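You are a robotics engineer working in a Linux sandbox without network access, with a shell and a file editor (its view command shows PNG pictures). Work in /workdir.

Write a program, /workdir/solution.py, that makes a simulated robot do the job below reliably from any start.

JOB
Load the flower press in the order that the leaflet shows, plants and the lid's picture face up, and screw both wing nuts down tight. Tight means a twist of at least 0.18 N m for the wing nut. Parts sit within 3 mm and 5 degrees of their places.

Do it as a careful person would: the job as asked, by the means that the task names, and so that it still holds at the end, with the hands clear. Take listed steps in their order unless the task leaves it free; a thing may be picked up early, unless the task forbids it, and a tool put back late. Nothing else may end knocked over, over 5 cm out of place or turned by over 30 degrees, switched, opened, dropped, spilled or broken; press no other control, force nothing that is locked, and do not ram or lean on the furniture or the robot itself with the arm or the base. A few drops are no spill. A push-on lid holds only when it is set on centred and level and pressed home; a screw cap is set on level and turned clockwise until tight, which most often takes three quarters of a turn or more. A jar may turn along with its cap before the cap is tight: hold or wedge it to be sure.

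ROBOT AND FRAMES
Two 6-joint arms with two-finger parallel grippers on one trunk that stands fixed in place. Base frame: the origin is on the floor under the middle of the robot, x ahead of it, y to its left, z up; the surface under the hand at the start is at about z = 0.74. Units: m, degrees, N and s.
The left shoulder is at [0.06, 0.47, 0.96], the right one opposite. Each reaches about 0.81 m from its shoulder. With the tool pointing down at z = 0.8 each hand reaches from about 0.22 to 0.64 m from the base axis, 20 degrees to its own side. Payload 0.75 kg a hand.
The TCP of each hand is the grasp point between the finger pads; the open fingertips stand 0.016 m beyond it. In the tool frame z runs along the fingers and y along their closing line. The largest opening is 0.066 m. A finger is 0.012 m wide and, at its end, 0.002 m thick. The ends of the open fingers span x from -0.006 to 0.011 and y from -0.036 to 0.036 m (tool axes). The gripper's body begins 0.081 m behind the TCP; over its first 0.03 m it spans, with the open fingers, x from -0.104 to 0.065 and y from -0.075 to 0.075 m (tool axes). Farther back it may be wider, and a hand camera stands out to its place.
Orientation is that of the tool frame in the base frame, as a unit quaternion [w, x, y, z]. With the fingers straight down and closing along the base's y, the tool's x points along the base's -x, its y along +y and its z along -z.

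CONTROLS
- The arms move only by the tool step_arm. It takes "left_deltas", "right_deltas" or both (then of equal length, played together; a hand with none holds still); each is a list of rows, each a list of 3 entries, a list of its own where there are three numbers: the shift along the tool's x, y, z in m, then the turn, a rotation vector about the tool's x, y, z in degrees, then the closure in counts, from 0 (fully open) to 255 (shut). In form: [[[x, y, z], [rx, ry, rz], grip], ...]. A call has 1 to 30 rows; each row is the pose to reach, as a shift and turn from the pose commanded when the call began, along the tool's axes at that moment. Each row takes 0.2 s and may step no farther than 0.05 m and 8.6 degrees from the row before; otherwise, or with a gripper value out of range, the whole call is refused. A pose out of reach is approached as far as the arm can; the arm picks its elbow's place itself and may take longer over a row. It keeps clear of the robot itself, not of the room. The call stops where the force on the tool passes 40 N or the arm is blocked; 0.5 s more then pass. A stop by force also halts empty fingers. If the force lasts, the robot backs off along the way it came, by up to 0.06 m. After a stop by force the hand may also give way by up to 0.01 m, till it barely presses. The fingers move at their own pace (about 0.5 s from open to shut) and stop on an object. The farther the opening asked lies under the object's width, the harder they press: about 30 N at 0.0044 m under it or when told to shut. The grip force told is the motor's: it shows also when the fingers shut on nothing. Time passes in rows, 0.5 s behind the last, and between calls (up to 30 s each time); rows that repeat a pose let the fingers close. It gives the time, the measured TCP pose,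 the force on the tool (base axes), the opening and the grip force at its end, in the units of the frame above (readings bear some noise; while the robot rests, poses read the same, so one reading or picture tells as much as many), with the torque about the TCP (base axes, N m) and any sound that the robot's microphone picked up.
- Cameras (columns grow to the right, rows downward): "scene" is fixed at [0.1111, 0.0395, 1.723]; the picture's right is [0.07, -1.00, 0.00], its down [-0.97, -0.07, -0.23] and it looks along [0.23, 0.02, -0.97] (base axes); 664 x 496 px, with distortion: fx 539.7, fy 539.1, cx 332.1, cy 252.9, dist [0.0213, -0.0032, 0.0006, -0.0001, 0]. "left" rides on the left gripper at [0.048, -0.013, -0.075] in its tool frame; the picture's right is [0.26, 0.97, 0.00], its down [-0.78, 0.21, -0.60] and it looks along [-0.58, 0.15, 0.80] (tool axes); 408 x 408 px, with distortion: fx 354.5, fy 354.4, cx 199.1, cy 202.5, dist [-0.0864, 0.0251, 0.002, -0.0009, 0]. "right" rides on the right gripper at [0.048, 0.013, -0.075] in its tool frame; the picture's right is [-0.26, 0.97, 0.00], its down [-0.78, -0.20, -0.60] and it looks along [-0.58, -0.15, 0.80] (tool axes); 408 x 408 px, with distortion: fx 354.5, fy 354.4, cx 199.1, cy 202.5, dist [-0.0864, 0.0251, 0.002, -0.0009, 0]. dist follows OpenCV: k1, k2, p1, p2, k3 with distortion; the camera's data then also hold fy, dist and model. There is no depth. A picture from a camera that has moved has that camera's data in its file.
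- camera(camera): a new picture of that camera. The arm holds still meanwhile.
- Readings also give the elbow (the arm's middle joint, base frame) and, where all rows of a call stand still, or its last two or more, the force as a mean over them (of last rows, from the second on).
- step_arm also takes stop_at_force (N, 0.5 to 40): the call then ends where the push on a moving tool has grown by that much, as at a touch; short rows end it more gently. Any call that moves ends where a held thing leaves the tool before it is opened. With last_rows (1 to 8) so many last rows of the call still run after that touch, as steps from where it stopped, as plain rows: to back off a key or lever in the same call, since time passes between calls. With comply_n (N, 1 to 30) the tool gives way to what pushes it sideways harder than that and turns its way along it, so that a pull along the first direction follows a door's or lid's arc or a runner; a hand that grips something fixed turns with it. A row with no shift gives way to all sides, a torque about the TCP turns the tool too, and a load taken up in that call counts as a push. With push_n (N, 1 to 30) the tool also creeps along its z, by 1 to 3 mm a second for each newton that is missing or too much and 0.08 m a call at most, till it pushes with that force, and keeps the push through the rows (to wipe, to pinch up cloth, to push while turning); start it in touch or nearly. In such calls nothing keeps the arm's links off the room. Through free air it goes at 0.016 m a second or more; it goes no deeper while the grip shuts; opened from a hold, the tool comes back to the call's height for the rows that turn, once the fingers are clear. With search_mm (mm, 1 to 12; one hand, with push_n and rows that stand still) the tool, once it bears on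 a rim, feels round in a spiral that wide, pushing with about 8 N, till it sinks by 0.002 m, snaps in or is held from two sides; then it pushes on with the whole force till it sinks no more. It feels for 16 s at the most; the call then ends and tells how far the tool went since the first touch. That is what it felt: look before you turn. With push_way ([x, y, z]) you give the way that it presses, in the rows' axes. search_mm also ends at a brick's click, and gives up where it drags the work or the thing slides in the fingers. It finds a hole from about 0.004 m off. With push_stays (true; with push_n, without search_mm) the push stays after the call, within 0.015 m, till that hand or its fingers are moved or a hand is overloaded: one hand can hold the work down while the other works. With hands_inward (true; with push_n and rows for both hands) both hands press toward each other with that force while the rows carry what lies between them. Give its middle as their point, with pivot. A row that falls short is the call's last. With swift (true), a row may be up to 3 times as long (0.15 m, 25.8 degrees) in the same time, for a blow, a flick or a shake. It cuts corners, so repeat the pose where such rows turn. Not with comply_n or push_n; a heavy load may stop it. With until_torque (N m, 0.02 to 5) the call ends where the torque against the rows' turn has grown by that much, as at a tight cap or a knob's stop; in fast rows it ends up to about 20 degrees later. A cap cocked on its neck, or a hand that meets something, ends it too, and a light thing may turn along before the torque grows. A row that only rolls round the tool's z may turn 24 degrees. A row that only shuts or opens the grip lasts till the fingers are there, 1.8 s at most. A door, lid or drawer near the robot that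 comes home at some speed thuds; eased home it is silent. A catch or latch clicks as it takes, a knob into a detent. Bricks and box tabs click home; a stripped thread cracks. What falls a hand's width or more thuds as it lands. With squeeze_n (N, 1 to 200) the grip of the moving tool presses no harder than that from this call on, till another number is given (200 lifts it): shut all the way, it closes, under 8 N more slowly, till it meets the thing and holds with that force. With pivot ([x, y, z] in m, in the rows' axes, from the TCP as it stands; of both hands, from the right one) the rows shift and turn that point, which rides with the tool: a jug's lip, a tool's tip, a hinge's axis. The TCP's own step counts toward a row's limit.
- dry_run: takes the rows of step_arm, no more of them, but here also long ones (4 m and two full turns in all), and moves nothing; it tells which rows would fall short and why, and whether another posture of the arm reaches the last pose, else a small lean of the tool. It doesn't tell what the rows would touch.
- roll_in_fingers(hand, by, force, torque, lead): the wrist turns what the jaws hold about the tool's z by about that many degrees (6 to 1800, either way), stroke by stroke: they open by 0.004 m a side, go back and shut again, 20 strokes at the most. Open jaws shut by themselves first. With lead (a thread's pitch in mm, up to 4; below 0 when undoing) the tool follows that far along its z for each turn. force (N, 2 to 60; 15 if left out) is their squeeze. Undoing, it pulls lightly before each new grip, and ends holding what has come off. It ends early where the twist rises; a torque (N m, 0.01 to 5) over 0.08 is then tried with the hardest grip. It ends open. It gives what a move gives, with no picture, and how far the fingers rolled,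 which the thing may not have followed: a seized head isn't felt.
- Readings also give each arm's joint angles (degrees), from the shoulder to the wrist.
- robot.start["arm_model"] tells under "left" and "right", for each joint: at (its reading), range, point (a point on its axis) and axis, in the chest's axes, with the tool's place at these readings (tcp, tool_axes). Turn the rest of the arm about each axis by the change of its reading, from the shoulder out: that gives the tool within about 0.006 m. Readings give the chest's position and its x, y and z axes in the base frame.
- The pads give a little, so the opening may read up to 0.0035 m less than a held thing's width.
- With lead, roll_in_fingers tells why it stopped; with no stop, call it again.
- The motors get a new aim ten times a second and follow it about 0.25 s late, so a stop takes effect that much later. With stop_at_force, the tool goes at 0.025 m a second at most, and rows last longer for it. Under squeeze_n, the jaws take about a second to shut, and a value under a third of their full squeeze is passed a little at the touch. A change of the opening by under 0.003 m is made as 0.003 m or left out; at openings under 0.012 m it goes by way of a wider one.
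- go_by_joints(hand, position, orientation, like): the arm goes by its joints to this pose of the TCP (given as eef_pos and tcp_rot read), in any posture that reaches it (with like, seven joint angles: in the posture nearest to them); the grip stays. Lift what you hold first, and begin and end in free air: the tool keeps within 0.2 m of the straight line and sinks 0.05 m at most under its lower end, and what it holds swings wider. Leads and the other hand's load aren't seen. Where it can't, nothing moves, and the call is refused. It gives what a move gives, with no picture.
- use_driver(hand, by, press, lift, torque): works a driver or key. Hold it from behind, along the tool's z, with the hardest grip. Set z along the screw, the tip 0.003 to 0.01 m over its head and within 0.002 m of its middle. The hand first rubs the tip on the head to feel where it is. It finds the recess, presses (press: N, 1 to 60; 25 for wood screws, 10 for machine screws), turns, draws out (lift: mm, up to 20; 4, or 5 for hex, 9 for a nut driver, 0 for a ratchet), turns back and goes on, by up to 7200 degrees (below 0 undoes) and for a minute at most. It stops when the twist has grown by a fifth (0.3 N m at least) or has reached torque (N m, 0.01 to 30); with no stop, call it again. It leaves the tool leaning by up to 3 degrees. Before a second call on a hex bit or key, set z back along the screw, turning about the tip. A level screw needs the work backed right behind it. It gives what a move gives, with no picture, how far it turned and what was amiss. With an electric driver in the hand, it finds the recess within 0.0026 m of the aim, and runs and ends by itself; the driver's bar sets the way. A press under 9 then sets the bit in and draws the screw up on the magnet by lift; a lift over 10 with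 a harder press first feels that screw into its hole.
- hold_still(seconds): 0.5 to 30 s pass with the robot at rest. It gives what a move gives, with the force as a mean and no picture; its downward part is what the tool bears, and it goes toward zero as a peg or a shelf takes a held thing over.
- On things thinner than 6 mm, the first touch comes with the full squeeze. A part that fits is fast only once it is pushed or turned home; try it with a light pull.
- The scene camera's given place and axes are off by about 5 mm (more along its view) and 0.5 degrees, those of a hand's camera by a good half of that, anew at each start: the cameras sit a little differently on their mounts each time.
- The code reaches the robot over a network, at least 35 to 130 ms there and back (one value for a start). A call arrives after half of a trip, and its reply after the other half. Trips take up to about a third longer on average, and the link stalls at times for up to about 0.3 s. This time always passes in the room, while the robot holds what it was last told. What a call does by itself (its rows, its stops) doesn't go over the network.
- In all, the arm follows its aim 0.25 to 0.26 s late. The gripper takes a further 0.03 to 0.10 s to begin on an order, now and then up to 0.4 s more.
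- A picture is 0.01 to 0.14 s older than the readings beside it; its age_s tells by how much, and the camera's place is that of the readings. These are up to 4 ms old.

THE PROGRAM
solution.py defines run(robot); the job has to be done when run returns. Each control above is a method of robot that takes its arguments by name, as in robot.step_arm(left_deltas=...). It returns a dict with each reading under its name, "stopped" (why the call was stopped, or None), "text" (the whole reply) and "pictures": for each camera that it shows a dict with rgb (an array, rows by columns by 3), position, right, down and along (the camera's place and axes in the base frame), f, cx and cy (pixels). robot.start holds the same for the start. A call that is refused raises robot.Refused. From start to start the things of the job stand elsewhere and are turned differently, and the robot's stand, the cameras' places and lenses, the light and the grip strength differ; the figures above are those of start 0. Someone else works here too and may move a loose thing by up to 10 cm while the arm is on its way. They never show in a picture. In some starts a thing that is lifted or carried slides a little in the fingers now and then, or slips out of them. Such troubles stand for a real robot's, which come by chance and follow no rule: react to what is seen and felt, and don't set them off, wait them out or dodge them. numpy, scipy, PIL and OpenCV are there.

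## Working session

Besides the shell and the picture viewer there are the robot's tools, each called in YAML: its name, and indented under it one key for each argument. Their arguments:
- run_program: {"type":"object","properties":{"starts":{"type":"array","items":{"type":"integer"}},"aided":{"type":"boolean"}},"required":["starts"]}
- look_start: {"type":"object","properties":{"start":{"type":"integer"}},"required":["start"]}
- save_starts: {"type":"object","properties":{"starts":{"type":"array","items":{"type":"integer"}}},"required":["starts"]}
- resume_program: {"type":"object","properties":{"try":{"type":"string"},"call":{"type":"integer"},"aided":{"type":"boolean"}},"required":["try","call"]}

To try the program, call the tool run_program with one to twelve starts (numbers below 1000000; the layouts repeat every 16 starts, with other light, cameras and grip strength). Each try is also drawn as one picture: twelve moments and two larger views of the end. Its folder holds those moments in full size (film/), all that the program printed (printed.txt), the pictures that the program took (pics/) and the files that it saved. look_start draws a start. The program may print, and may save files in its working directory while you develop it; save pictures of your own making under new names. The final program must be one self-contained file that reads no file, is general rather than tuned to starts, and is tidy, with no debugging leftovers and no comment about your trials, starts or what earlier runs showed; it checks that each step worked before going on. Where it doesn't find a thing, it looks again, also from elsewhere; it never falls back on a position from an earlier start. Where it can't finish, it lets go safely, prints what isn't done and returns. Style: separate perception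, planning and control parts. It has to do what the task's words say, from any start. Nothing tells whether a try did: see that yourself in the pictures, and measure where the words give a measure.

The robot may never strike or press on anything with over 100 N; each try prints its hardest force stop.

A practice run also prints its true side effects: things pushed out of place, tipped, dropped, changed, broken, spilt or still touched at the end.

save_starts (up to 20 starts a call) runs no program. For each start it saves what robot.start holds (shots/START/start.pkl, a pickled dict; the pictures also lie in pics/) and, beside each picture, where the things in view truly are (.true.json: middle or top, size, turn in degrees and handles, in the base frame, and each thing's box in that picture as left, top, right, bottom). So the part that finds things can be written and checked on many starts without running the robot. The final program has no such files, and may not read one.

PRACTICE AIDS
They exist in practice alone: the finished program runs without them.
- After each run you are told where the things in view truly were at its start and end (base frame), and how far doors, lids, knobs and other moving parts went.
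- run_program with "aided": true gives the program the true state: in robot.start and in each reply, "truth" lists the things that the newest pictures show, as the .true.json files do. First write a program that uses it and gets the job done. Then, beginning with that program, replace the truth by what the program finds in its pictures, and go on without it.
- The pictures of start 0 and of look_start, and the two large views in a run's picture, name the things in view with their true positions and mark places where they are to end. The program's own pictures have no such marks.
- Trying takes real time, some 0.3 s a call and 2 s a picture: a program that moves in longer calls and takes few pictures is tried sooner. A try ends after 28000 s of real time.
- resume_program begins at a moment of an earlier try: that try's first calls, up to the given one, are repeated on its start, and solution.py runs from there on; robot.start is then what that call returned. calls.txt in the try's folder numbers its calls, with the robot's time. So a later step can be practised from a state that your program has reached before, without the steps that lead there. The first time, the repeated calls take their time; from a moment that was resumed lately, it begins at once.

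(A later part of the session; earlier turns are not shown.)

View /workdir/runs/044_start24/film.png

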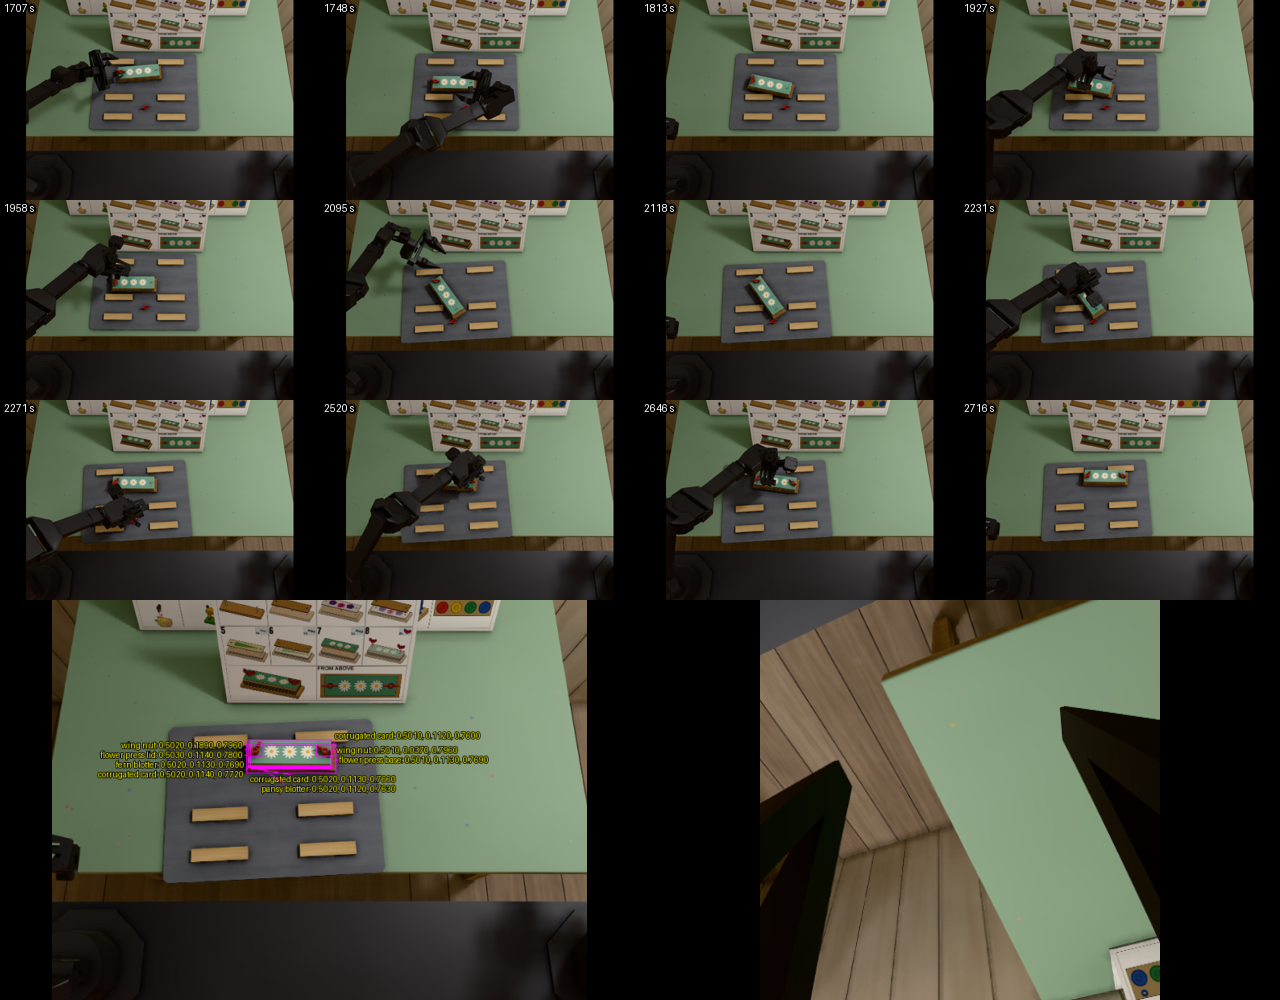

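```bash
cd /workdir; grep -v "pic \|aim\|miss\|vs " runs/042_start24/log.txt | cut -c1-200 | sed -n '75,200p'
```

```text
 929 2102      -> True
 929 2102    -> True
 929 2102    _SEARCH nut@[470  99 790] t0 [470.1  98.8 790.4] 
 929 2102    -> True
 936 2117    STROKE left 4
 938 2120      twist 0.07 wind 50 gap 14.8 z786.2 [-0.3, -0.5, 9.1] base [471 164 769] y-91 |  nut [472 240 796] y-129 |  nut [470  88 800] y8
 939 2122      twist 0.08 wind 22 gap 14.8 z786.2 [0.0, 0.5, 8.9] base [471 164 769] y-91 |  nut [471 240 796] y-128 |  nut [470  88 800] y-20
 940 2124      twist 0.08 wind -6 gap 14.8 z786.2 [-1.7, 1.0, 8.7] base [471 164 769] y-91 |  nut [471 240 796] y-128 |  nut [470  88 800] y-48
 941 2126      twist 0.09 wind -33 gap 14.8 z785.7 [-1.8, 0.5, 8.2] base [471 164 769] y-91 |  nut [472 240 796] y-128 |  nut [470  88 800] y-76
 942 2128      twist 0.08 wind -60 gap 14.8 z785.7 [1.7, -2.3, 11.8] base [471 164 769] y-91 |  nut [472 240 796] y-128 |  nut [470  88 800] y-104
 943 2129      twist 0.10 wind -87 gap 14.8 z785.7 [2.4, -2.3, 11.7] base [471 164 769] y-91 |  nut [472 240 796] y-128 |  nut [470  88 800] y-131
 944 2131      twist 0.09 wind -115 gap 14.8 z785.6 [2.2, -4.0, 11.7] base [471 164 769] y-91 |  nut [472 240 796] y-128 |  nut [470  88 799] y-160
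 945 2132    -> False
 949 2135    _SEARCH base@[468 174 758] t0 [469.2 175.5 758. ] 
 949 2135      FIND_PRESS 
 949 2135      -> True
 949 2135    -> True
 949 2135    _SEARCH nut@[469 100 789] t0 [469.6 100.5 788.9] 
 949 2135    -> True
 955 2150    STROKE left 4
 957 2153      twist 0.07 wind 37 gap 14.8 z786.7 [-0.2, -1.4, 11.9] base [469 165 769] y-91 |  nut [471 241 796] y-127 |  nut [468  89 799] y172
 958 2154      twist 0.05 wind 8 gap 14.8 z786.7 [2.1, -1.4, 12.7] base [469 165 769] y-91 |  nut [471 241 796] y-126 |  nut [468  89 799] y144
 959 2156      twist 0.06 wind -19 gap 14.8 z786.5 [0.8, -1.4, 12.3] base [469 165 769] y-91 |  nut [471 241 796] y-126 |  nut [468  89 799] y116
 960 2158      twist 0.04 wind -48 gap 14.8 z786.5 [1.9, -3.0, 11.4] base [469 165 769] y-91 |  nut [471 241 796] y-125 |  nut [468  89 799] y88
 961 2160      twist 0.04 wind -76 gap 14.8 z786.4 [2.4, -2.3, 11.6] base [469 165 769] y-91 |  nut [471 241 796] y-125 |  nut [468  89 799] y60
 962 2162      twist 0.03 wind -104 gap 14.8 z786.2 [1.8, -2.0, 11.4] base [469 165 769] y-91 |  nut [471 241 796] y-125 |  nut [468  89 799] y33
 963 2163    -> False
 967 2166    _SEARCH base@[469 176 758] t0 [469.1 177.1 758. ] 
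 967 2166      FIND_PRESS 
 967 2166      -> False
 967 2166    -> False
 967 2166    !! the base is not where it was
 967 2166  PRINT Trying again, as the base is not where it was
 967 2166  RECOVER
 973 2178  SURVEY
 997 2248    FIND_PRESS 
 997 2248    -> True
 997 2248  => base@[468 175 758] t0 nut@[469 251 786] t0 nut@[469  97 789] t7
 997 2248  EXAMINE nut@[469  97 789] t7
1003 2277  => nut@[468  99 788] t1
1003 2277  SCREW_DOWN 1 left
1016 2304    STROKE left 1
1018 2306      twist 0.04 wind 67 gap 14.8 z786.9 [-1.4, 1.1, 10.5] base [470 164 769] y-91 |  nut [471 240 796] y-123 |  nut [469  88 799] y26
1019 2308      twist 0.04 wind 61 gap 14.8 z786.9 [0.5, -0.1, 9.9] base [470 164 769] y-91 |  nut [471 240 796] y-123 |  nut [469  88 799] y19
1020 2309      twist 0.07 wind 54 gap 14.8 z786.8 [-0.1, -0.7, 10.5] base [470 164 769] y-91 |  nut [471 240 796] y-123 |  nut [469  88 799] y12
1021 2310      twist 0.04 wind 47 gap 14.8 z786.8 [-0.6, -0.6, 10.0] base [470 165 769] y-91 |  nut [471 241 796] y-123 |  nut [469  89 799] y5
1022 2311      twist 0.07 wind 40 gap 14.8 z786.9 [-1.1, 0.4, 10.0] base [470 165 769] y-91 |  nut [471 241 796] y-123 |  nut [469  89 799] y-2
1023 2312      twist 0.06 wind 33 gap 14.8 z786.6 [-1.6, 0.3, 10.7] base [470 165 769] y-91 |  nut [471 241 796] y-123 |  nut [469  89 799] y-9
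1024 2314      twist 0.10 wind 26 gap 14.8 z786.6 [-0.7, 0.6, 10.9] base [470 165 769] y-91 |  nut [471 241 796] y-123 |  nut [468  89 799] y-16
1025 2315      twist 0.06 wind 19 gap 14.8 z786.9 [0.1, 0.6, 11.1] base [470 165 769] y-91 |  nut [471 241 796] y-123 |  nut [468  89 799] y-23
1026 2316      twist 0.03 wind 12 gap 14.8 z786.8 [-1.0, -0.5, 14.2] base [470 165 769] y-91 |  nut [471 241 796] y-123 |  nut [469  89 799] y-30
1027 2317      twist 0.07 wind 5 gap 14.8 z786.5 [-0.6, -0.2, 12.3] base [470 165 769] y-91 |  nut [471 241 796] y-123 |  nut [469  89 799] y-37
1028 2318      twist 0.05 wind -2 gap 14.8 z786.4 [-0.8, -2.0, 14.2] base [470 165 769] y-91 |  nut [471 241 796] y-123 |  nut [469  89 799] y-44
1029 2320      twist 0.06 wind -9 gap 14.8 z786.7 [-2.4, 0.8, 11.2] base [470 165 769] y-91 |  nut [471 241 796] y-123 |  nut [469  89 799] y-51
1030 2321      twist 0.08 wind -16 gap 14.8 z786.6 [-2.2, 1.5, 11.9] base [470 165 769] y-91 |  nut [471 241 796] y-123 |  nut [469  89 799] y-58
1031 2322      twist 0.07 wind -23 gap 14.8 z786.5 [-0.7, 0.1, 13.0] base [470 165 769] y-91 |  nut [471 241 796] y-123 |  nut [469  89 799] y-64
1032 2323      twist 0.06 wind -29 gap 14.8 z786.4 [0.9, -2.7, 12.9] base [470 165 769] y-91 |  nut [471 241 796] y-123 |  nut [469  89 799] y-71
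1033 2324      twist 0.06 wind -36 gap 14.8 z786.5 [-2.7, 1.7, 11.7] base [470 165 769] y-91 |  nut [471 241 796] y-123 |  nut [469  89 799] y-78
1034 2326      twist 0.07 wind -43 gap 14.8 z786.5 [-0.8, 0.3, 12.5] base [470 165 769] y-91 |  nut [471 241 796] y-123 |  nut [469  89 799] y-85
1035 2327      twist 0.08 wind -50 gap 14.8 z786.5 [-1.4, -0.6, 13.4] base [470 165 769] y-91 |  nut [471 241 796] y-123 |  nut [469  89 799] y-92
1036 2328      twist 0.07 wind -57 gap 14.8 z786.4 [-1.4, 0.4, 12.2] base [470 165 769] y-91 |  nut [471 241 796] y-123 |  nut [469  89 799] y-99
1037 2329      twist 0.07 wind -64 gap 14.8 z786.4 [-0.2, 0.2, 12.1] base [470 165 769] y-91 |  nut [471 241 796] y-123 |  nut [469  89 799] y-106
1038 2330      twist 0.11 wind -71 gap 14.8 z786.5 [-1.2, 0.3, 12.4] base [470 165 769] y-91 |  nut [471 241 796] y-122 |  nut [469  89 799] y-113
1039 2332      twist 0.07 wind -77 gap 14.8 z786.3 [0.6, -1.3, 13.7] base [470 165 769] y-91 |  nut [471 241 796] y-122 |  nut [469  89 799] y-120
1040 2333      twist 0.04 wind -85 gap 14.8 z786.3 [-1.3, 1.7, 10.8] base [470 165 769] y-91 |  nut [471 241 796] y-122 |  nut [469  89 799] y-127
1041 2334      twist 0.09 wind -91 gap 14.8 z786.4 [-1.7, 1.1, 11.3] base [470 165 769] y-91 |  nut [471 241 796] y-122 |  nut [469  89 799] y-134
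1042 2335    -> False
1046 2338    _SEARCH base@[467 174 758] t0 [467.7 175.  758. ] 
1046 2338      FIND_PRESS 
1046 2338      -> False
1046 2338    -> False
1046 2338    !! the base is not where it was
1046 2338  PRINT Trying again, as the base is not where it was
1046 2338  RECOVER
1052 2350  SURVEY
1076 2419    FIND_PRESS 
1076 2419    -> True
1076 2419  => base@[476 163 758] t0 nut@[472 239 786] t0 nut@[482  85 788] t6
1076 2419  EXAMINE nut@[482  85 788] t6
1082 2453  => nut@[480  87 787] t0
1082 2453  SCREW_DOWN 1 left
1096 2481    STROKE left 1
1098 2483      twist 0.05 wind 86 gap 14.8 z785.9 [-0.8, 0.7, 8.6] base [477 153 769] y-88 |  nut [474 229 796] y-119 |  nut [480  77 799] y-138
1099 2484      twist 0.11 wind 79 gap 14.8 z786.1 [0.7, 0.4, 8.0] base [477 154 769] y-88 |  nut [474 229 796] y-119 |  nut [479  78 799] y-145
1100 2486      twist 0.05 wind 72 gap 14.8 z786.0 [-1.4, 0.4, 8.5] base [477 154 769] y-88 |  nut [474 230 796] y-119 |  nut [479  78 798] y-152
1101 2487      twist 0.00 wind 64 gap 14.8 z785.9 [1.0, -1.1, 8.2] base [477 154 769] y-88 |  nut [474 230 796] y-119 |  nut [479  78 798] y-159
1102 2488      twist 0.07 wind 57 gap 14.8 z785.9 [-2.1, 1.5, 8.6] base [477 154 769] y-88 |  nut [474 230 796] y-119 |  nut [479  78 798] y-166
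1103 2489      twist 0.09 wind 51 gap 14.8 z785.9 [-2.5, 0.9, 8.3] base [476 154 769] y-88 |  nut [474 230 796] y-119 |  nut [479  78 798] y-173
1104 2490      twist 0.09 wind 44 gap 14.8 z785.9 [-0.7, 0.8, 8.9] base [476 154 769] y-88 |  nut [474 230 796] y-119 |  nut [479  78 798] y180
1105 2492      twist 0.04 wind 37 gap 14.8 z786.0 [-1.5, 0.5, 9.5] base [476 154 769] y-88 |  nut [474 230 796] y-119 |  nut [479  78 798] y173
1106 2493      twist 0.08 wind 30 gap 14.8 z785.7 [-0.1, -0.1, 9.9] base [476 154 769] y-88 |  nut [474 230 796] y-119 |  nut [479  78 798] y166
1107 2494      twist 0.07 wind 23 gap 14.8 z785.7 [-2.0, 0.9, 7.5] base [476 154 769] y-88 |  nut [474 230 796] y-119 |  nut [479  78 798] y159
1108 2495      twist 0.09 wind 16 gap 14.8 z785.7 [-2.5, 1.2, 8.5] base [476 154 769] y-88 |  nut [474 230 796] y-119 |  nut [479  78 798] y152
1109 2496      twist 0.09 wind 9 gap 14.8 z785.7 [-0.1, 0.2, 8.8] base [476 154 769] y-88 |  nut [474 230 796] y-119 |  nut [479  78 798] y145
1110 2498      twist 0.10 wind 2 gap 14.8 z785.7 [-2.1, 1.2, 9.0] base [476 154 769] y-88 |  nut [474 230 796] y-119 |  nut [479  78 798] y138
1111 2499      twist 0.09 wind -5 gap 14.8 z785.7 [-3.2, 1.1, 8.6] base [476 154 769] y-88 |  nut [474 230 796] y-119 |  nut [479  78 798] y131
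1112 2500      twist 0.09 wind -12 gap 14.8 z785.7 [1.0, -1.0, 10.7] base [476 154 769] y-88 |  nut [474 230 796] y-119 |  nut [479  78 798] y124
1113 2501      twist 0.10 wind -19 gap 14.8 z785.6 [-1.9, 0.9, 7.6] base [476 154 769] y-88 |  nut [474 230 796] y-119 |  nut [479  79 798] y117
1114 2502      twist 0.11 wind -26 gap 14.8 z785.5 [-1.3, -0.1, 8.9] base [476 155 769] y-88 |  nut [474 231 796] y-119 |  nut [479  79 798] y110
1115 2504      twist 0.11 wind -33 gap 14.8 z785.4 [-2.9, 1.8, 8.9] base [476 155 769] y-88 |  nut [474 231 796] y-119 |  nut [479  79 798] y103
1116 2505      twist 0.11 wind -40 gap 14.8 z785.5 [0.5, -1.6, 13.5] base [476 155 769] y-88 |  nut [474 231 796] y-119 |  nut [479  79 798] y96
1117 2506      twist 0.14 wind -47 gap 14.8 z785.4 [1.2, -1.2, 13.6] base [477 155 769] y-88 |  nut [474 230 796] y-119 |  nut [479  79 798] y89
1118 2507      twist 0.13 wind -54 gap 14.8 z785.4 [-1.6, 0.1, 9.6] base [477 155 769] y-88 |  nut [474 230 796] y-119 |  nut [479  79 798] y82
1119 2508      twist 0.15 wind -61 gap 14.8 z785.5 [-1.7, 1.0, 9.0] base [477 155 769] y-88 |  nut [474 230 796] y-119 |  nut [479  79 798] y75
1120 2510      twist 0.11 wind -68 gap 14.8 z785.5 [0.9, -1.1, 12.0] base [477 155 769] y-88 |  nut [474 230 796] y-119 |  nut [479  79 798] y68
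1121 2511      twist 0.15 wind -75 gap 14.8 z785.5 [0.6, -1.4, 11.2] base [477 155 769] y-88 |  nut [474 230 796] y-119 |  nut [479  79 798] y61
1122 2512      twist 0.10 wind -82 gap 14.8 z785.5 [1.1, -1.9, 12.6] base [477 154 769] y-88 |  nut [474 230 796] y-119 |  nut [479  79 798] y54
1123 2513      twist 0.12 wind -89 gap 14.8 z785.3 [-1.6, -0.2, 13.2] base [477 154 769] y-88 |  nut [475 230 796] y-119 |  nut [480  78 798] y47
1124 2515      twist 0.11 wind -96 gap 14.8 z785.3 [0.4, -1.4, 13.2] base [477 154 769] y-88 |  nut [475 230 796] y-119 |  nut [480  78 798] y40
1125 2516    -> False
1129 2518    _SEARCH base@[476 163 758] t0 [475.9 163.1 758. ] 
1129 2518      FIND_PRESS 
1129 2518      -> False
1129 2518    -> False
1129 2518    !! the base is not where it was
1129 2518  PRINT Trying again, as the base is not where it was
1129 2518  RECOVER
1135 2530  SURVEY
1158 2601    FIND_PRESS 
1158 2601    -> True
1158 2601  => base@[476 165 758] t0 nut@[473 241 786] t0 nut@[480  87 788] t6
1158 2601  EXAMINE nut@[480  87 788] t6
1164 2628  => nut@[479  89 788] t0
1164 2628  SCREW_DOWN 1 left
1177 2654    STROKE left 1
1179 2657      twist 0.09 wind 76 gap 14.8 z786.0 [-1.4, 1.2, 8.3] base [477 154 769] y-88 |  nut [475 230 796] y-119 |  nut [480  78 798] y33
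```

```bash
cd /workdir; cat dev/x2.py; cut -c1-200 runs/043_start24/log.txt | grep -v "pic \|aim\|miss\|vs " | head -150
```

```text
resume_from('/workdir/runs/040_start24/s0717.pkl')
def TT(r):
    t=r.get('truth');t=(t['things'] if isinstance(t,dict) else t) or []
    b=[x for x in t if x['name']=='flower press base'];n=[x for x in t if x['name']=='wing nut' and x['centre'][2]>.78];l=[x for x in t if x['name']=='flower press lid']
    if not b or not n: return '-'
    return 'base %s y%.0f nut z%.0f rel %.0f'%((np.array(b[0]['centre'][:2])*1000).round(),b[0]['yaw'],n[0]['centre'][2]*1000,(n[0]['yaw']-b[0]['yaw'])%360)+(' lid z%.0f t%s'%(l[0]['centre'][2]*1000,l[0]['tilt']) if l else '')
def run(robot):
    global TIGHT
    job=Job(robot);scene=job.scene;side='left';arm=job.arms[side];nut=scene.nut_on(0);h=arm.hand
    def rep(tag):
        r=job.rig.reply;log(tag,'tw %.2f wind %.1f gap %.1f F'%(r[side+'_ft_torque'][2],arm.wind()/DEG,h.gap/MM),r[side+'_ft_force'],'z%.1f'%(apply(h.pose(),FINGERTIP)[2]/MM),TT(r))
    try:
      for TIGHT in (0.26,0.26,0.36):
        for k in range(3):
            grip=job.grip_hub(nut,side);job.rig.look('scene');rep('clasped')
            in_hand=inverse(h.pose())@nut.pose()
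            tight=job.stroke(side,1);rep('unpushed')
            pose=h.pose()@in_hand@turn(z=8*DEG)
            job.rig.call('hold_still',seconds=2);rep('held')
            job.let_go(grip,WINGS_WIDTH);rep('open');scene.mount(nut,0,pose)
            job.rig.call('hold_still',seconds=3);rep('still')
            arm.rise();rep('risen');job.rig.look('scene')
            if tight: break
        for i in range(8):
            job.rig.call('hold_still',seconds=6);rep('wait')
        job.review_press(side);job.examine(nut)
    except Trouble as e: log('!!',e)
 731 1726  clasped tw -0.04 wind 108.9 gap 14.8 F [1.5, -0.6, 6.0] z786.4 base [523. 142.] y-85 nut z796 rel 347 lid z780 t0
 731 1726  STROKE left 1
 733 1729    twist 0.09 wind 102 gap 14.8 z786.1 [-1.4, -0.9, 9.5] base [523. 142.] y-85 nut z796 rel 341 lid z780 t0
 734 1730    twist 0.07 wind 95 gap 14.8 z786.0 [-1.0, -0.2, 6.8] base [523. 142.] y-85 nut z796 rel 334 lid z780 t0
 735 1732    twist 0.10 wind 89 gap 14.8 z785.9 [-0.8, -0.9, 8.6] base [523. 142.] y-85 nut z796 rel 327 lid z780 t0
 736 1733    twist 0.09 wind 82 gap 14.8 z785.7 [-1.3, 0.8, 8.7] base [523. 142.] y-85 nut z796 rel 320 lid z780 t0
 737 1734    twist 0.12 wind 74 gap 14.8 z785.6 [-1.2, -0.8, 9.7] base [523. 142.] y-85 nut z796 rel 313 lid z780 t0
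 738 1735    twist 0.11 wind 68 gap 14.8 z785.6 [0.1, -1.4, 9.6] base [523. 142.] y-85 nut z796 rel 306 lid z780 t0
 739 1736    twist 0.14 wind 61 gap 14.8 z785.6 [-0.3, -1.2, 9.6] base [522. 142.] y-85 nut z796 rel 299 lid z780 t0
 740 1738    twist 0.11 wind 54 gap 14.8 z785.7 [-1.6, -0.1, 8.9] base [522. 142.] y-85 nut z796 rel 292 lid z780 t0
 741 1739    twist 0.09 wind 47 gap 14.8 z785.7 [-1.6, 0.5, 9.2] base [522. 143.] y-85 nut z796 rel 285 lid z780 t0
 742 1740    twist 0.12 wind 40 gap 14.8 z785.6 [0.2, -1.1, 12.8] base [522. 143.] y-85 nut z796 rel 278 lid z780 t0
 743 1741    twist 0.12 wind 33 gap 14.8 z785.7 [0.0, -0.9, 9.2] base [522. 143.] y-85 nut z796 rel 271 lid z780 t0
 744 1742    twist 0.13 wind 27 gap 14.8 z785.7 [0.6, -0.2, 9.8] base [522. 143.] y-85 nut z796 rel 264 lid z780 t0
 745 1744    twist 0.09 wind 20 gap 14.8 z785.7 [-0.6, 0.5, 8.2] base [522. 143.] y-85 nut z796 rel 257 lid z780 t0
 746 1745    twist 0.10 wind 13 gap 14.8 z785.5 [0.3, -1.7, 12.1] base [522. 143.] y-85 nut z796 rel 250 lid z780 t0
 747 1746    twist 0.10 wind 6 gap 14.8 z785.5 [-0.6, -0.3, 8.7] base [522. 143.] y-85 nut z796 rel 243 lid z780 t0
 748 1747    twist 0.12 wind -1 gap 14.8 z785.4 [1.9, -1.0, 11.7] base [522. 143.] y-85 nut z796 rel 236 lid z780 t0
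 749 1748    twist 0.14 wind -8 gap 14.8 z785.4 [1.3, -1.4, 12.4] base [522. 143.] y-85 nut z796 rel 229 lid z780 t0
 750 1750    twist 0.10 wind -15 gap 14.8 z785.4 [2.0, -0.9, 10.8] base [522. 143.] y-85 nut z796 rel 222 lid z780 t0
 751 1751    twist 0.11 wind -21 gap 14.8 z785.4 [1.3, -1.1, 10.7] base [522. 143.] y-85 nut z796 rel 216 lid z780 t0
 752 1752    twist 0.15 wind -28 gap 14.8 z785.3 [0.4, -1.5, 9.7] base [522. 143.] y-85 nut z796 rel 209 lid z780 t0
 753 1753    twist 0.12 wind -35 gap 14.8 z785.2 [1.1, -0.9, 11.5] base [522. 143.] y-85 nut z796 rel 202 lid z779 t0
 754 1754    twist 0.10 wind -43 gap 14.8 z785.3 [1.6, -0.3, 12.3] base [522. 143.] y-85 nut z796 rel 194 lid z779 t0
 755 1756    twist 0.15 wind -50 gap 14.8 z785.3 [1.0, -2.5, 11.3] base [522. 143.] y-85 nut z796 rel 188 lid z779 t0
 756 1757    twist 0.14 wind -57 gap 14.8 z785.1 [1.1, -1.0, 11.7] base [522. 143.] y-85 nut z796 rel 182 lid z779 t0
 757 1758    twist 0.13 wind -64 gap 14.4 z785.0 [1.7, -1.6, 12.2] base [523. 143.] y-85 nut z796 rel 182 lid z779 t0
 758 1759    twist -0.04 wind -71 gap 14.0 z785.2 [1.8, -1.5, 12.3] base [523. 143.] y-85 nut z796 rel 182 lid z779 t0
 759 1761    twist 0.41 wind -77 gap 14.0 z785.0 [1.6, -2.9, 12.2] base [522. 143.] y-85 nut z796 rel 182 lid z779 t0
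 760 1762    twist 0.35 wind -80 gap 14.0 z785.1 [-0.1, -1.1, 14.1] base [519. 142.] y-87 nut z796 rel 182 lid z779 t0
 761 1763  -> True
 761 1763  unpushed tw 0.17 wind -79.8 gap 14.0 F [-0.5, -1.2, 2.7] z785.7 base [519. 142.] y-88 nut z796 rel 182 lid z780 t0
 762 1766  held tw 0.16 wind -79.9 gap 14.0 F [-0.1, -1.1, 0.4] z785.7 base [519. 143.] y-88 nut z796 rel 182 lid z780 t0
 763 1767  open tw 0.03 wind -80.5 gap 56.4 F [-0.3, -0.2, -0.4] z786.7 base [511. 148.] y-84 nut z796 rel 186 lid z780 t0
 764 1771  still tw 0.03 wind -80.5 gap 56.4 F [-1.0, 1.0, 0.3] z787.0 base [511. 148.] y-84 nut z796 rel 186 lid z780 t0
 765 1773  risen tw -0.03 wind -80.6 gap 56.4 F [0.3, -0.1, -1.0] z835.4 base [511. 148.] y-84 nut z796 rel 186 lid z780 t0
 767 1780  wait tw -0.01 wind -80.6 gap 56.4 F [0.2, -1.4, -2.3] z837.9 base [511. 148.] y-84 nut z796 rel 186 lid z780 t0
 768 1786  wait tw 0.01 wind -80.6 gap 56.4 F [0.7, -0.6, -1.3] z839.7 base [511. 148.] y-84 nut z796 rel 186 lid z780 t0
 769 1793  wait tw 0.05 wind -80.6 gap 56.4 F [0.1, -0.6, -1.2] z841.6 base [511. 148.] y-84 nut z796 rel 186 lid z780 t0
 770 1800  wait tw 0.03 wind -80.6 gap 56.4 F [-0.1, -0.7, -0.6] z842.7 base [511. 148.] y-84 nut z796 rel 186 lid z780 t0
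 771 1806  wait tw 0.00 wind -80.6 gap 56.4 F [0.0, 0.1, -0.5] z843.5 base [511. 148.] y-84 nut z796 rel 186 lid z780 t0
 772 1813  wait tw 0.01 wind -80.6 gap 56.4 F [-0.3, -0.2, -1.2] z844.4 base [511. 148.] y-84 nut z796 rel 186 lid z780 t0
 773 1819  wait tw 0.01 wind -80.6 gap 56.4 F [0.8, -0.5, 0.8] z844.9 base [511. 148.] y-84 nut z796 rel 186 lid z780 t0
 774 1826  wait tw 0.03 wind -80.6 gap 56.4 F [0.5, -0.7, 0.6] z845.0 base [511. 148.] y-84 nut z796 rel 186 lid z780 t0
 778 1836  FIND_PRESS 
 778 1836  -> True
 778 1836  EXAMINE nut@[500 234 786] t0
 783 1844  => nut@[501 234 786] t0
 800 1867  clasped tw 0.00 wind 130.5 gap 14.8 F [1.5, -1.7, -0.3] z786.8 base [511. 148.] y-84 nut z796 rel 187 lid z780 t0
 800 1867  STROKE left 1
 802 1870    twist 0.12 wind 124 gap 14.4 z786.1 [2.7, -2.6, 9.3] base [511. 148.] y-84 nut z796 rel 187 lid z780 t0
 803 1871    twist 0.07 wind 116 gap 14.4 z785.9 [2.9, -1.4, 7.8] base [511. 148.] y-84 nut z796 rel 187 lid z780 t0
 804 1872    twist 0.13 wind 110 gap 14.0 z785.9 [0.9, -1.0, 9.2] base [510. 148.] y-84 nut z796 rel 187 lid z780 t0
 805 1874    twist 0.29 wind 103 gap 14.0 z785.6 [-1.9, -0.2, 8.5] base [503. 149.] y-88 nut z796 rel 187 lid z780 t0
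 806 1875    twist 0.33 wind 101 gap 14.0 z785.5 [-1.3, 0.7, 12.0] base [501. 149.] y-90 nut z796 rel 187 lid z780 t0
 807 1876    twist 0.35 wind 99 gap 14.0 z785.4 [-2.6, 1.4, 13.9] base [498. 150.] y-91 nut z796 rel 187 lid z780 t0
 808 1877    twist 0.05 wind 96 gap 14.0 z784.8 [0.2, 0.0, 16.2] base [497. 150.] y-92 nut z796 rel 184 lid z779 t0
 809 1878    twist 0.28 wind 90 gap 14.0 z785.2 [-1.5, 1.0, 11.5] base [492. 151.] y-96 nut z796 rel 182 lid z779 t0
 810 1880    twist 0.35 wind 88 gap 14.0 z785.1 [-2.6, 1.2, 11.9] base [490. 152.] y-97 nut z796 rel 182 lid z779 t0
 811 1881    twist 0.39 wind 86 gap 14.0 z785.0 [-1.9, 1.2, 15.1] base [488. 153.] y-99 nut z796 rel 182 lid z779 t0
 812 1882    twist 0.39 wind 84 gap 14.0 z784.8 [-1.9, 2.2, 18.0] base [485. 154.] y-101 nut z796 rel 182 lid z779 t0
 813 1883    twist 0.33 wind 82 gap 14.0 z784.7 [-3.4, 2.0, 18.8] base [482. 155.] y-103 nut z796 rel 182 lid z779 t0
 814 1885    twist 0.48 wind 80 gap 14.4 z784.6 [-1.9, 2.2, 21.5] base [481. 156.] y-104 nut z796 rel 182 lid z779 t0
 815 1886    twist 0.40 wind 78 gap 14.4 z784.7 [-3.5, 3.3, 21.2] base [478. 157.] y-107 nut z796 rel 182 lid z779 t0
 816 1887    twist 0.49 wind 76 gap 14.4 z784.7 [-5.1, 2.9, 21.8] base [475. 159.] y-109 nut z796 rel 182 lid z779 t1
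 817 1888    twist 0.48 wind 74 gap 14.4 z784.7 [-3.8, 3.5, 22.4] base [474. 160.] y-110 nut z796 rel 182 lid z779 t1
 818 1889  -> True
 818 1889  unpushed tw 0.06 wind 73.6 gap 14.0 F [-2.3, 1.9, -0.2] z786.2 base [473. 160.] y-112 nut z796 rel 182 lid z780 t0
 819 1892  held tw 0.06 wind 73.5 gap 14.0 F [-1.9, 1.5, 0.4] z786.2 base [474. 159.] y-112 nut z796 rel 182 lid z780 t0
 820 1894  open tw 0.00 wind 73.2 gap 56.4 F [-0.1, 0.3, 0.2] z786.4 base [473. 160.] y-112 nut z796 rel 182 lid z780 t0
 821 1897  still tw 0.00 wind 73.2 gap 56.4 F [-1.6, 1.2, 0.6] z786.6 base [471. 161.] y-111 nut z796 rel 183 lid z780 t0
 822 1899  risen tw -0.02 wind 73.2 gap 56.4 F [0.3, -0.2, -1.5] z833.9 base [470. 161.] y-111 nut z796 rel 184 lid z780 t0
 824 1906  wait tw 0.00 wind 73.2 gap 56.4 F [0.0, -0.1, -2.0] z836.3 base [468. 162.] y-109 nut z796 rel 184 lid z780 t0
 825 1913  wait tw -0.04 wind 73.3 gap 56.4 F [0.9, -0.5, -0.5] z838.0 base [467. 162.] y-107 nut z796 rel 185 lid z780 t0
 826 1920  wait tw 0.02 wind 73.3 gap 56.4 F [1.5, -1.1, -1.5] z839.6 base [467. 163.] y-106 nut z796 rel 186 lid z780 t0
 827 1926  wait tw -0.01 wind 73.3 gap 56.4 F [1.4, 0.3, -0.5] z840.2 base [466. 163.] y-104 nut z796 rel 187 lid z780 t0
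 828 1933  wait tw -0.04 wind 73.3 gap 56.4 F [1.2, -0.6, -0.4] z841.0 base [466. 163.] y-102 nut z796 rel 187 lid z780 t0
 829 1940  wait tw -0.02 wind 73.4 gap 56.4 F [0.7, 0.6, -0.5] z841.8 base [465. 163.] y-100 nut z796 rel 187 lid z780 t0
 830 1946  wait tw -0.02 wind 73.4 gap 56.4 F [0.0, -0.1, 0.5] z842.3 base [465. 164.] y-99 nut z796 rel 189 lid z780 t0
 831 1953  wait tw 0.00 wind 73.4 gap 56.4 F [0.4, 0.3, -0.4] z842.6 base [464. 164.] y-97 nut z796 rel 189 lid z780 t0
 834 1957  FIND_PRESS 
 834 1957  -> True
 834 1957  EXAMINE nut@[468 250 786] t0
 839 1964  => nut@[468 250 786] t0
 853 1985  clasped tw -0.08 wind 130.3 gap 14.8 F [-0.9, 0.1, 1.0] z786.6 base [461. 165.] y-92 nut z796 rel 196 lid z780 t0
 853 1985  STROKE left 1
 855 1988    twist 0.03 wind 123 gap 14.8 z785.3 [2.1, 0.5, 8.0] base [461. 165.] y-91 nut z796 rel 189 lid z779 t0
 856 1989    twist 0.08 wind 116 gap 14.8 z785.2 [2.4, -0.6, 6.2] base [461. 165.] y-91 nut z796 rel 182 lid z779 t0
 857 1990    twist 0.13 wind 110 gap 14.4 z785.2 [2.8, -1.6, 6.3] base [461. 165.] y-91 nut z796 rel 182 lid z779 t0
 858 1992    twist 0.09 wind 102 gap 14.0 z785.0 [1.2, -1.3, 5.5] base [461. 165.] y-91 nut z796 rel 182 lid z779 t0
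 859 1993    twist 0.22 wind 96 gap 14.0 z785.0 [0.0, 0.6, 7.9] base [461. 165.] y-91 nut z796 rel 182 lid z779 t0
 860 1994    twist 0.32 wind 89 gap 14.4 z785.2 [0.1, -0.4, 8.0] base [461. 165.] y-91 nut z796 rel 182 lid z779 t0
 861 1995    twist 0.50 wind 87 gap 14.8 z785.2 [0.9, 0.1, 9.8] base [461. 166.] y-91 nut z796 rel 182 lid z780 t0
 862 1996    twist 0.66 wind 85 gap 15.2 z785.1 [0.8, -0.7, 11.1] base [461. 166.] y-92 nut z796 rel 182 lid z780 t0
 863 1998  -> True
 863 1998  unpushed tw 0.33 wind 84.1 gap 15.2 F [1.3, -1.0, -2.7] z785.6 base [460. 166.] y-93 nut z796 rel 182 lid z780 t0
 864 2000  held tw 0.30 wind 84.1 gap 14.8 F [0.8, -0.4, -2.5] z785.8 base [460. 166.] y-93 nut z796 rel 182 lid z780 t0
 865 2002  open tw 0.04 wind 83.6 gap 55.6 F [-0.1, 0.8, 0.2] z786.1 base [460. 166.] y-93 nut z796 rel 182 lid z780 t0
 866 2005  still tw 0.03 wind 83.6 gap 55.6 F [-2.1, 1.1, 0.6] z786.2 base [460. 166.] y-93 nut z796 rel 183 lid z780 t0
 867 2007  risen tw -0.04 wind 83.7 gap 55.6 F [0.1, -0.8, -1.6] z835.9 base [460. 166.] y-93 nut z796 rel 184 lid z780 t0
 869 2014  wait tw -0.03 wind 83.8 gap 55.6 F [-0.3, -0.1, -1.0] z838.1 base [461. 166.] y-94 nut z796 rel 219 lid z780 t0
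 870 2021  wait tw 0.01 wind 83.8 gap 55.6 F [0.7, -0.1, -0.9] z839.3 base [462. 166.] y-94 nut z796 rel 247 lid z780 t0
 871 2027  wait tw -0.01 wind 83.8 gap 55.6 F [0.4, -0.7, -0.7] z840.5 base [464. 165.] y-95 nut z796 rel 274 lid z780 t0
 872 2034  wait tw 0.00 wind 83.8 gap 55.6 F [1.2, -0.6, -0.8] z841.4 base [464. 165.] y-95 nut z796 rel 282 lid z780 t0
 873 2040  wait tw 0.01 wind 83.8 gap 55.6 F [0.2, -0.1, -0.5] z842.0 base [464. 165.] y-95 nut z796 rel 282 lid z780 t0
 874 2047  wait tw -0.02 wind 83.9 gap 55.6 F [0.1, 0.0, -0.6] z842.7 base [464. 165.] y-95 nut z796 rel 282 lid z780 t0
 875 2054  wait tw -0.02 wind 83.9 gap 55.6 F [1.3, -0.2, -1.1] z843.1 base [464. 165.] y-95 nut z796 rel 282 lid z780 t0
 876 2060  wait tw -0.01 wind 83.9 gap 55.6 F [0.8, -0.1, -0.6] z843.5 base [464. 165.] y-95 nut z796 rel 282 lid z780 t0
 879 2064  FIND_PRESS 
 879 2064  -> True
 879 2064  EXAMINE nut@[468 252 786] t0
 884 2073  => nut@[469 251 785] t0
```

```bash
cd /workdir; grep -v "pic \|aim\|miss\|vs " runs/040_start24/log.txt | cut -c1-160 | awk '$1>=640' | head -150; tail -5 runs/040_start24/printed.txt
```

```text
 644 1483    STROKE left
 646 1497      twist 0.09 roll -90 gap 38.8 [-0.1, -0.8, -2.4]
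 646 1497    -> False
 652 1508    STROKE left
 654 1521      twist 0.08 roll -91 gap 38.8 [1.1, -1.4, -0.4]
 654 1521    -> False
 662 1534    STROKE left
 664 1549      twist 0.05 roll -89 gap 38.8 [1.7, -0.5, 0.6]
 664 1549    -> False
 671 1561    STROKE left
 673 1579      TEXT stopped in row 21 (left hand): the held thing left the tool; the commanded pose is now the measured one
 673 1579    -> True
 673 1579    TIGHTEN grip(left w40 lean0 x0 c0.0)
 675 1581      twist 0.07 roll -89 gap 4.0 [-0.4, -0.4, 0.5]
 675 1581    -> False
 675 1581    !! the left hand does not hold what it should
 675 1581  PRINT Trying again, as the left hand does not hold what it should
 675 1581  RECOVER
 681 1591  SURVEY
 705 1661    FIND_PRESS 
 705 1661    -> True
 705 1661  => base@[522 152 758] t0 nut@[367 120 746] t2 nut@[515 228 786] t2
 705 1661  EXAMINE nut@[367 120 746] t2
 712 1697  => nut@[366 120 746] t0
 712 1697  EXAMINE nut@[515 228 786] t2
 717 1707  => nut@[515 228 786] t1
 717 1707  SCREW_DOWN 0 left
 730 1728    STROKE left
 731 1737      TEXT stopped in row 24 (left hand): the torque grew by the amount asked; the commanded pose is now the measured one
 731 1737    -> True
 731 1737    TIGHTEN grip(left w40 lean0 x0 c0.0)
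 733 1739      twist 0.17 roll -66 gap 38.4 [0.0, -0.5, -0.5]
 734 1740      twist 0.14 roll -71 gap 38.4 [0.2, -0.5, 0.0]
 735 1742      twist 0.08 roll -74 gap 38.4 [2.3, -1.1, 0.6]
 736 1743      twist 0.12 roll -78 gap 38.4 [2.5, -0.8, 2.8]
 737 1744      twist 0.12 roll -82 gap 38.4 [3.0, -1.8, 3.0]
 738 1745      twist 0.21 roll -86 gap 38.4 [0.7, -2.1, 0.1]
 739 1746      twist 0.13 roll -90 gap 38.4 [2.3, -1.3, 1.1]
 740 1748      twist 0.28 roll -94 gap 38.4 [3.8, -2.7, 0.4]
 741 1749      twist 0.23 roll -99 gap 38.4 [4.3, -2.9, 0.7]
 742 1750      twist 0.10 roll -103 gap 38.4 [2.8, -2.1, 1.9]
 743 1751      twist 0.15 roll -107 gap 38.4 [2.9, -2.2, 0.1]
 744 1752      twist 0.22 roll -111 gap 37.6 [3.3, -1.8, -0.5]
 744 1752    -> False
 754 1770    STROKE left
 755 1771      TEXT stopped in row 3 (left hand): the torque grew by the amount asked; the commanded pose is now the measured one
 755 1771    -> True
 755 1771    TIGHTEN grip(left w40 lean0 x0 c0.0)
 757 1773      twist 0.26 roll 80 gap 38.4 [1.9, -2.1, -0.8]
 758 1775      twist 0.11 roll 76 gap 38.4 [-0.6, 1.0, -0.6]
 759 1776      twist 0.13 roll 72 gap 38.4 [0.8, -0.7, -1.5]
 760 1777      twist 0.30 roll 68 gap 38.4 [-1.7, -0.6, -2.3]
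 761 1778      twist 0.25 roll 64 gap 38.4 [0.0, -0.8, 0.9]
 762 1779      twist 0.10 roll 60 gap 38.4 [-1.8, 0.3, -0.4]
 763 1781      twist 0.26 roll 56 gap 38.4 [-2.5, -1.6, -1.7]
 764 1782      twist 0.11 roll 52 gap 38.4 [-0.8, -0.2, -0.6]
 765 1783      twist 0.06 roll 47 gap 38.0 [-0.1, -0.4, -0.1]
 766 1784      twist 0.08 roll 44 gap 37.6 [-1.0, 0.0, -1.1]
 766 1784    -> False
 768 1786    _SEARCH base@[523 150 758] t0 [522.7 149.6 758. ] 
 768 1786      FIND_PRESS 
 768 1786      -> False
 768 1786    -> False
 768 1786    !! the base is not where it was
 768 1786  PRINT Trying again, as the base is not where it was
 768 1786  RECOVER
 774 1797  SURVEY
 796 1862    FIND_PRESS 
 796 1862    -> True
 796 1862  => base@[460 167 758] t0 nut@[361 121 746] t6 nut@[512 221 787] t2
 796 1862  EXAMINE nut@[361 121 746] t6
 802 1896  => nut@[361 122 746] t0
 802 1896  EXAMINE nut@[512 221 787] t2
 807 1905  => nut@[512 221 786] t1
 807 1905  SCREW_DOWN 0 left
 819 1922    STROKE left
 820 1923      TEXT stopped in row 3 (left hand): the torque grew by the amount asked; the commanded pose is now the measured one
 820 1923    -> True
 820 1923    TIGHTEN grip(left w40 lean0 x0 c0.0)
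 822 1926      twist 0.13 roll 56 gap 37.2 [-1.6, 1.1, -1.1]
 823 1927      twist 0.09 roll 52 gap 37.2 [-3.7, 0.6, -1.2]
 824 1928      twist 0.10 roll 48 gap 37.2 [-1.3, 0.6, 0.3]
 825 1929      twist 0.12 roll 45 gap 37.2 [-1.3, 1.6, -0.7]
 826 1930      twist 0.08 roll 41 gap 37.2 [-2.3, 1.1, -1.6]
 827 1932      twist 0.07 roll 36 gap 37.2 [0.0, -0.6, -1.1]
 828 1933      twist 0.13 roll 33 gap 37.2 [-2.4, 0.0, -1.7]
 829 1934      twist 0.15 roll 29 gap 37.2 [-0.9, 0.5, -1.2]
 830 1935      twist 0.14 roll 25 gap 37.2 [-2.9, 1.9, -1.4]
 831 1936      twist 0.14 roll 21 gap 37.2 [-2.2, 1.9, -2.6]
 832 1938      twist 0.16 roll 17 gap 37.2 [-2.4, 1.3, -0.4]
 833 1939      twist 0.23 roll 14 gap 37.2 [-2.2, 0.0, -1.6]
 834 1940      twist 0.22 roll 10 gap 37.2 [-0.4, -1.3, -1.7]
 835 1941      twist 0.16 roll 6 gap 37.2 [0.5, -0.3, -1.0]
 836 1942      twist 0.19 roll 2 gap 37.2 [3.4, -2.4, -1.1]
 837 1944      twist 0.18 roll -2 gap 37.2 [1.7, -0.2, -0.7]
 838 1945      twist 0.18 roll -6 gap 37.2 [4.0, -0.7, -1.0]
 839 1946      twist 0.15 roll -9 gap 37.2 [2.9, -2.3, 0.9]
 840 1947      twist 0.21 roll -14 gap 37.2 [3.1, -2.0, 0.4]
 841 1949      twist 0.28 roll -18 gap 37.2 [3.9, -2.7, 1.9]
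 842 1950      twist 0.53 roll -21 gap 37.2 [3.0, -4.2, 0.1]
 842 1950    -> True
 848 1960    FIND_PRESS 
 848 1960    -> True
 849 1960    _SEARCH nut@[511 222 786] t0 [510.9 221.6 786. ] 
 849 1960    -> True
 849 1960  START_NUT nut@[361 122 746] t0 1 left
 849 1960    TAKE nut@[361 122 746] t0 grip(left w40 lean0 x0 c0.0)
 854 1976      _SEARCH nut@[361 122 746] t0 [361.  122.3 746.1] 
 854 1976      -> True
 866 1997      _SEARCH nut@[343 142 776] t3 [343.1 141.9 775.7] 
 866 1997      -> True
 866 1997    HOLD_OVER_BOLTS nut@[346 136 775] t4 grip(left w40 lean0 x0 c0.0) [76.  0. 34.] 
 871 2014      _SEARCH base@[454 171 758] t0 [453.9 171.4 758. ] 
 871 2014        FIND_PRESS 
 871 2014        -> True
 871 2014      -> True
 885 2042    _SEARCH nut@[405 115 792] t2 [405.2 115.  792.3] 
 885 2042    -> True
 885 2042    _SEARCH base@[454 175 758] t0 [453.6 175.1 758. ] 
 885 2042      FIND_PRESS 
 885 2042      -> True
 885 2042    -> True
 885 2042    AT [ 0.  -0.6 -0.1] True
 891 2073  SCREW_DOWN 1 left
 898 2084    STROKE left
 900 2097      twist 0.10 roll -88 gap 38.8 [1.9, -2.2, 0.5]
 900 2097    -> False
 908 2110    STROKE left
 910 2122      twist 0.07 roll -90 gap 38.8 [1.9, -3.3, -0.1]
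 910 2122    -> False
 919 2136    STROKE left
 921 2146      twist 0.07 roll -90 gap 38.8 [2.1, -2.6, -0.2]
 921 2146    -> False
 929 2159    STROKE left
 931 2173      twist 0.08 roll -89 gap 38.8 [2.4, -3.3, -0.1]
 931 2173    -> False
 938 2185    STROKE left
 940 2198      twist 0.09 roll -90 gap 38.8 [2.8, -3.7, -0.9]
 940 2198    -> False
 946 2209    STROKE left
 948 2222      twist 0.06 roll -90 gap 38.8 [1.8, -2.7, 0.6]
 948 2222    -> False
 954 2233    STROKE left
 956 2247      twist 0.09 roll -90 gap 38.8 [1.9, -3.0, -0.7]
 956 2247    -> False
 962 2258    STROKE left
 964 2272      twist 0.04 roll -90 gap 38.8 [1.1, -3.9, 0.0]
 964 2272    -> False
 972 2285    STROKE left
 974 2295      twist 0.07 roll -90 gap 38.8 [1.5, -1.1, -2.8]
Trying again, as the lid is not where it was
Trying again, as the left hand does not hold what it should
Trying again, as the base is not where it was
The press is loaded and both wing nuts are tight.
calls 1029 robot s 2405 real s 3864 cpu 381
```

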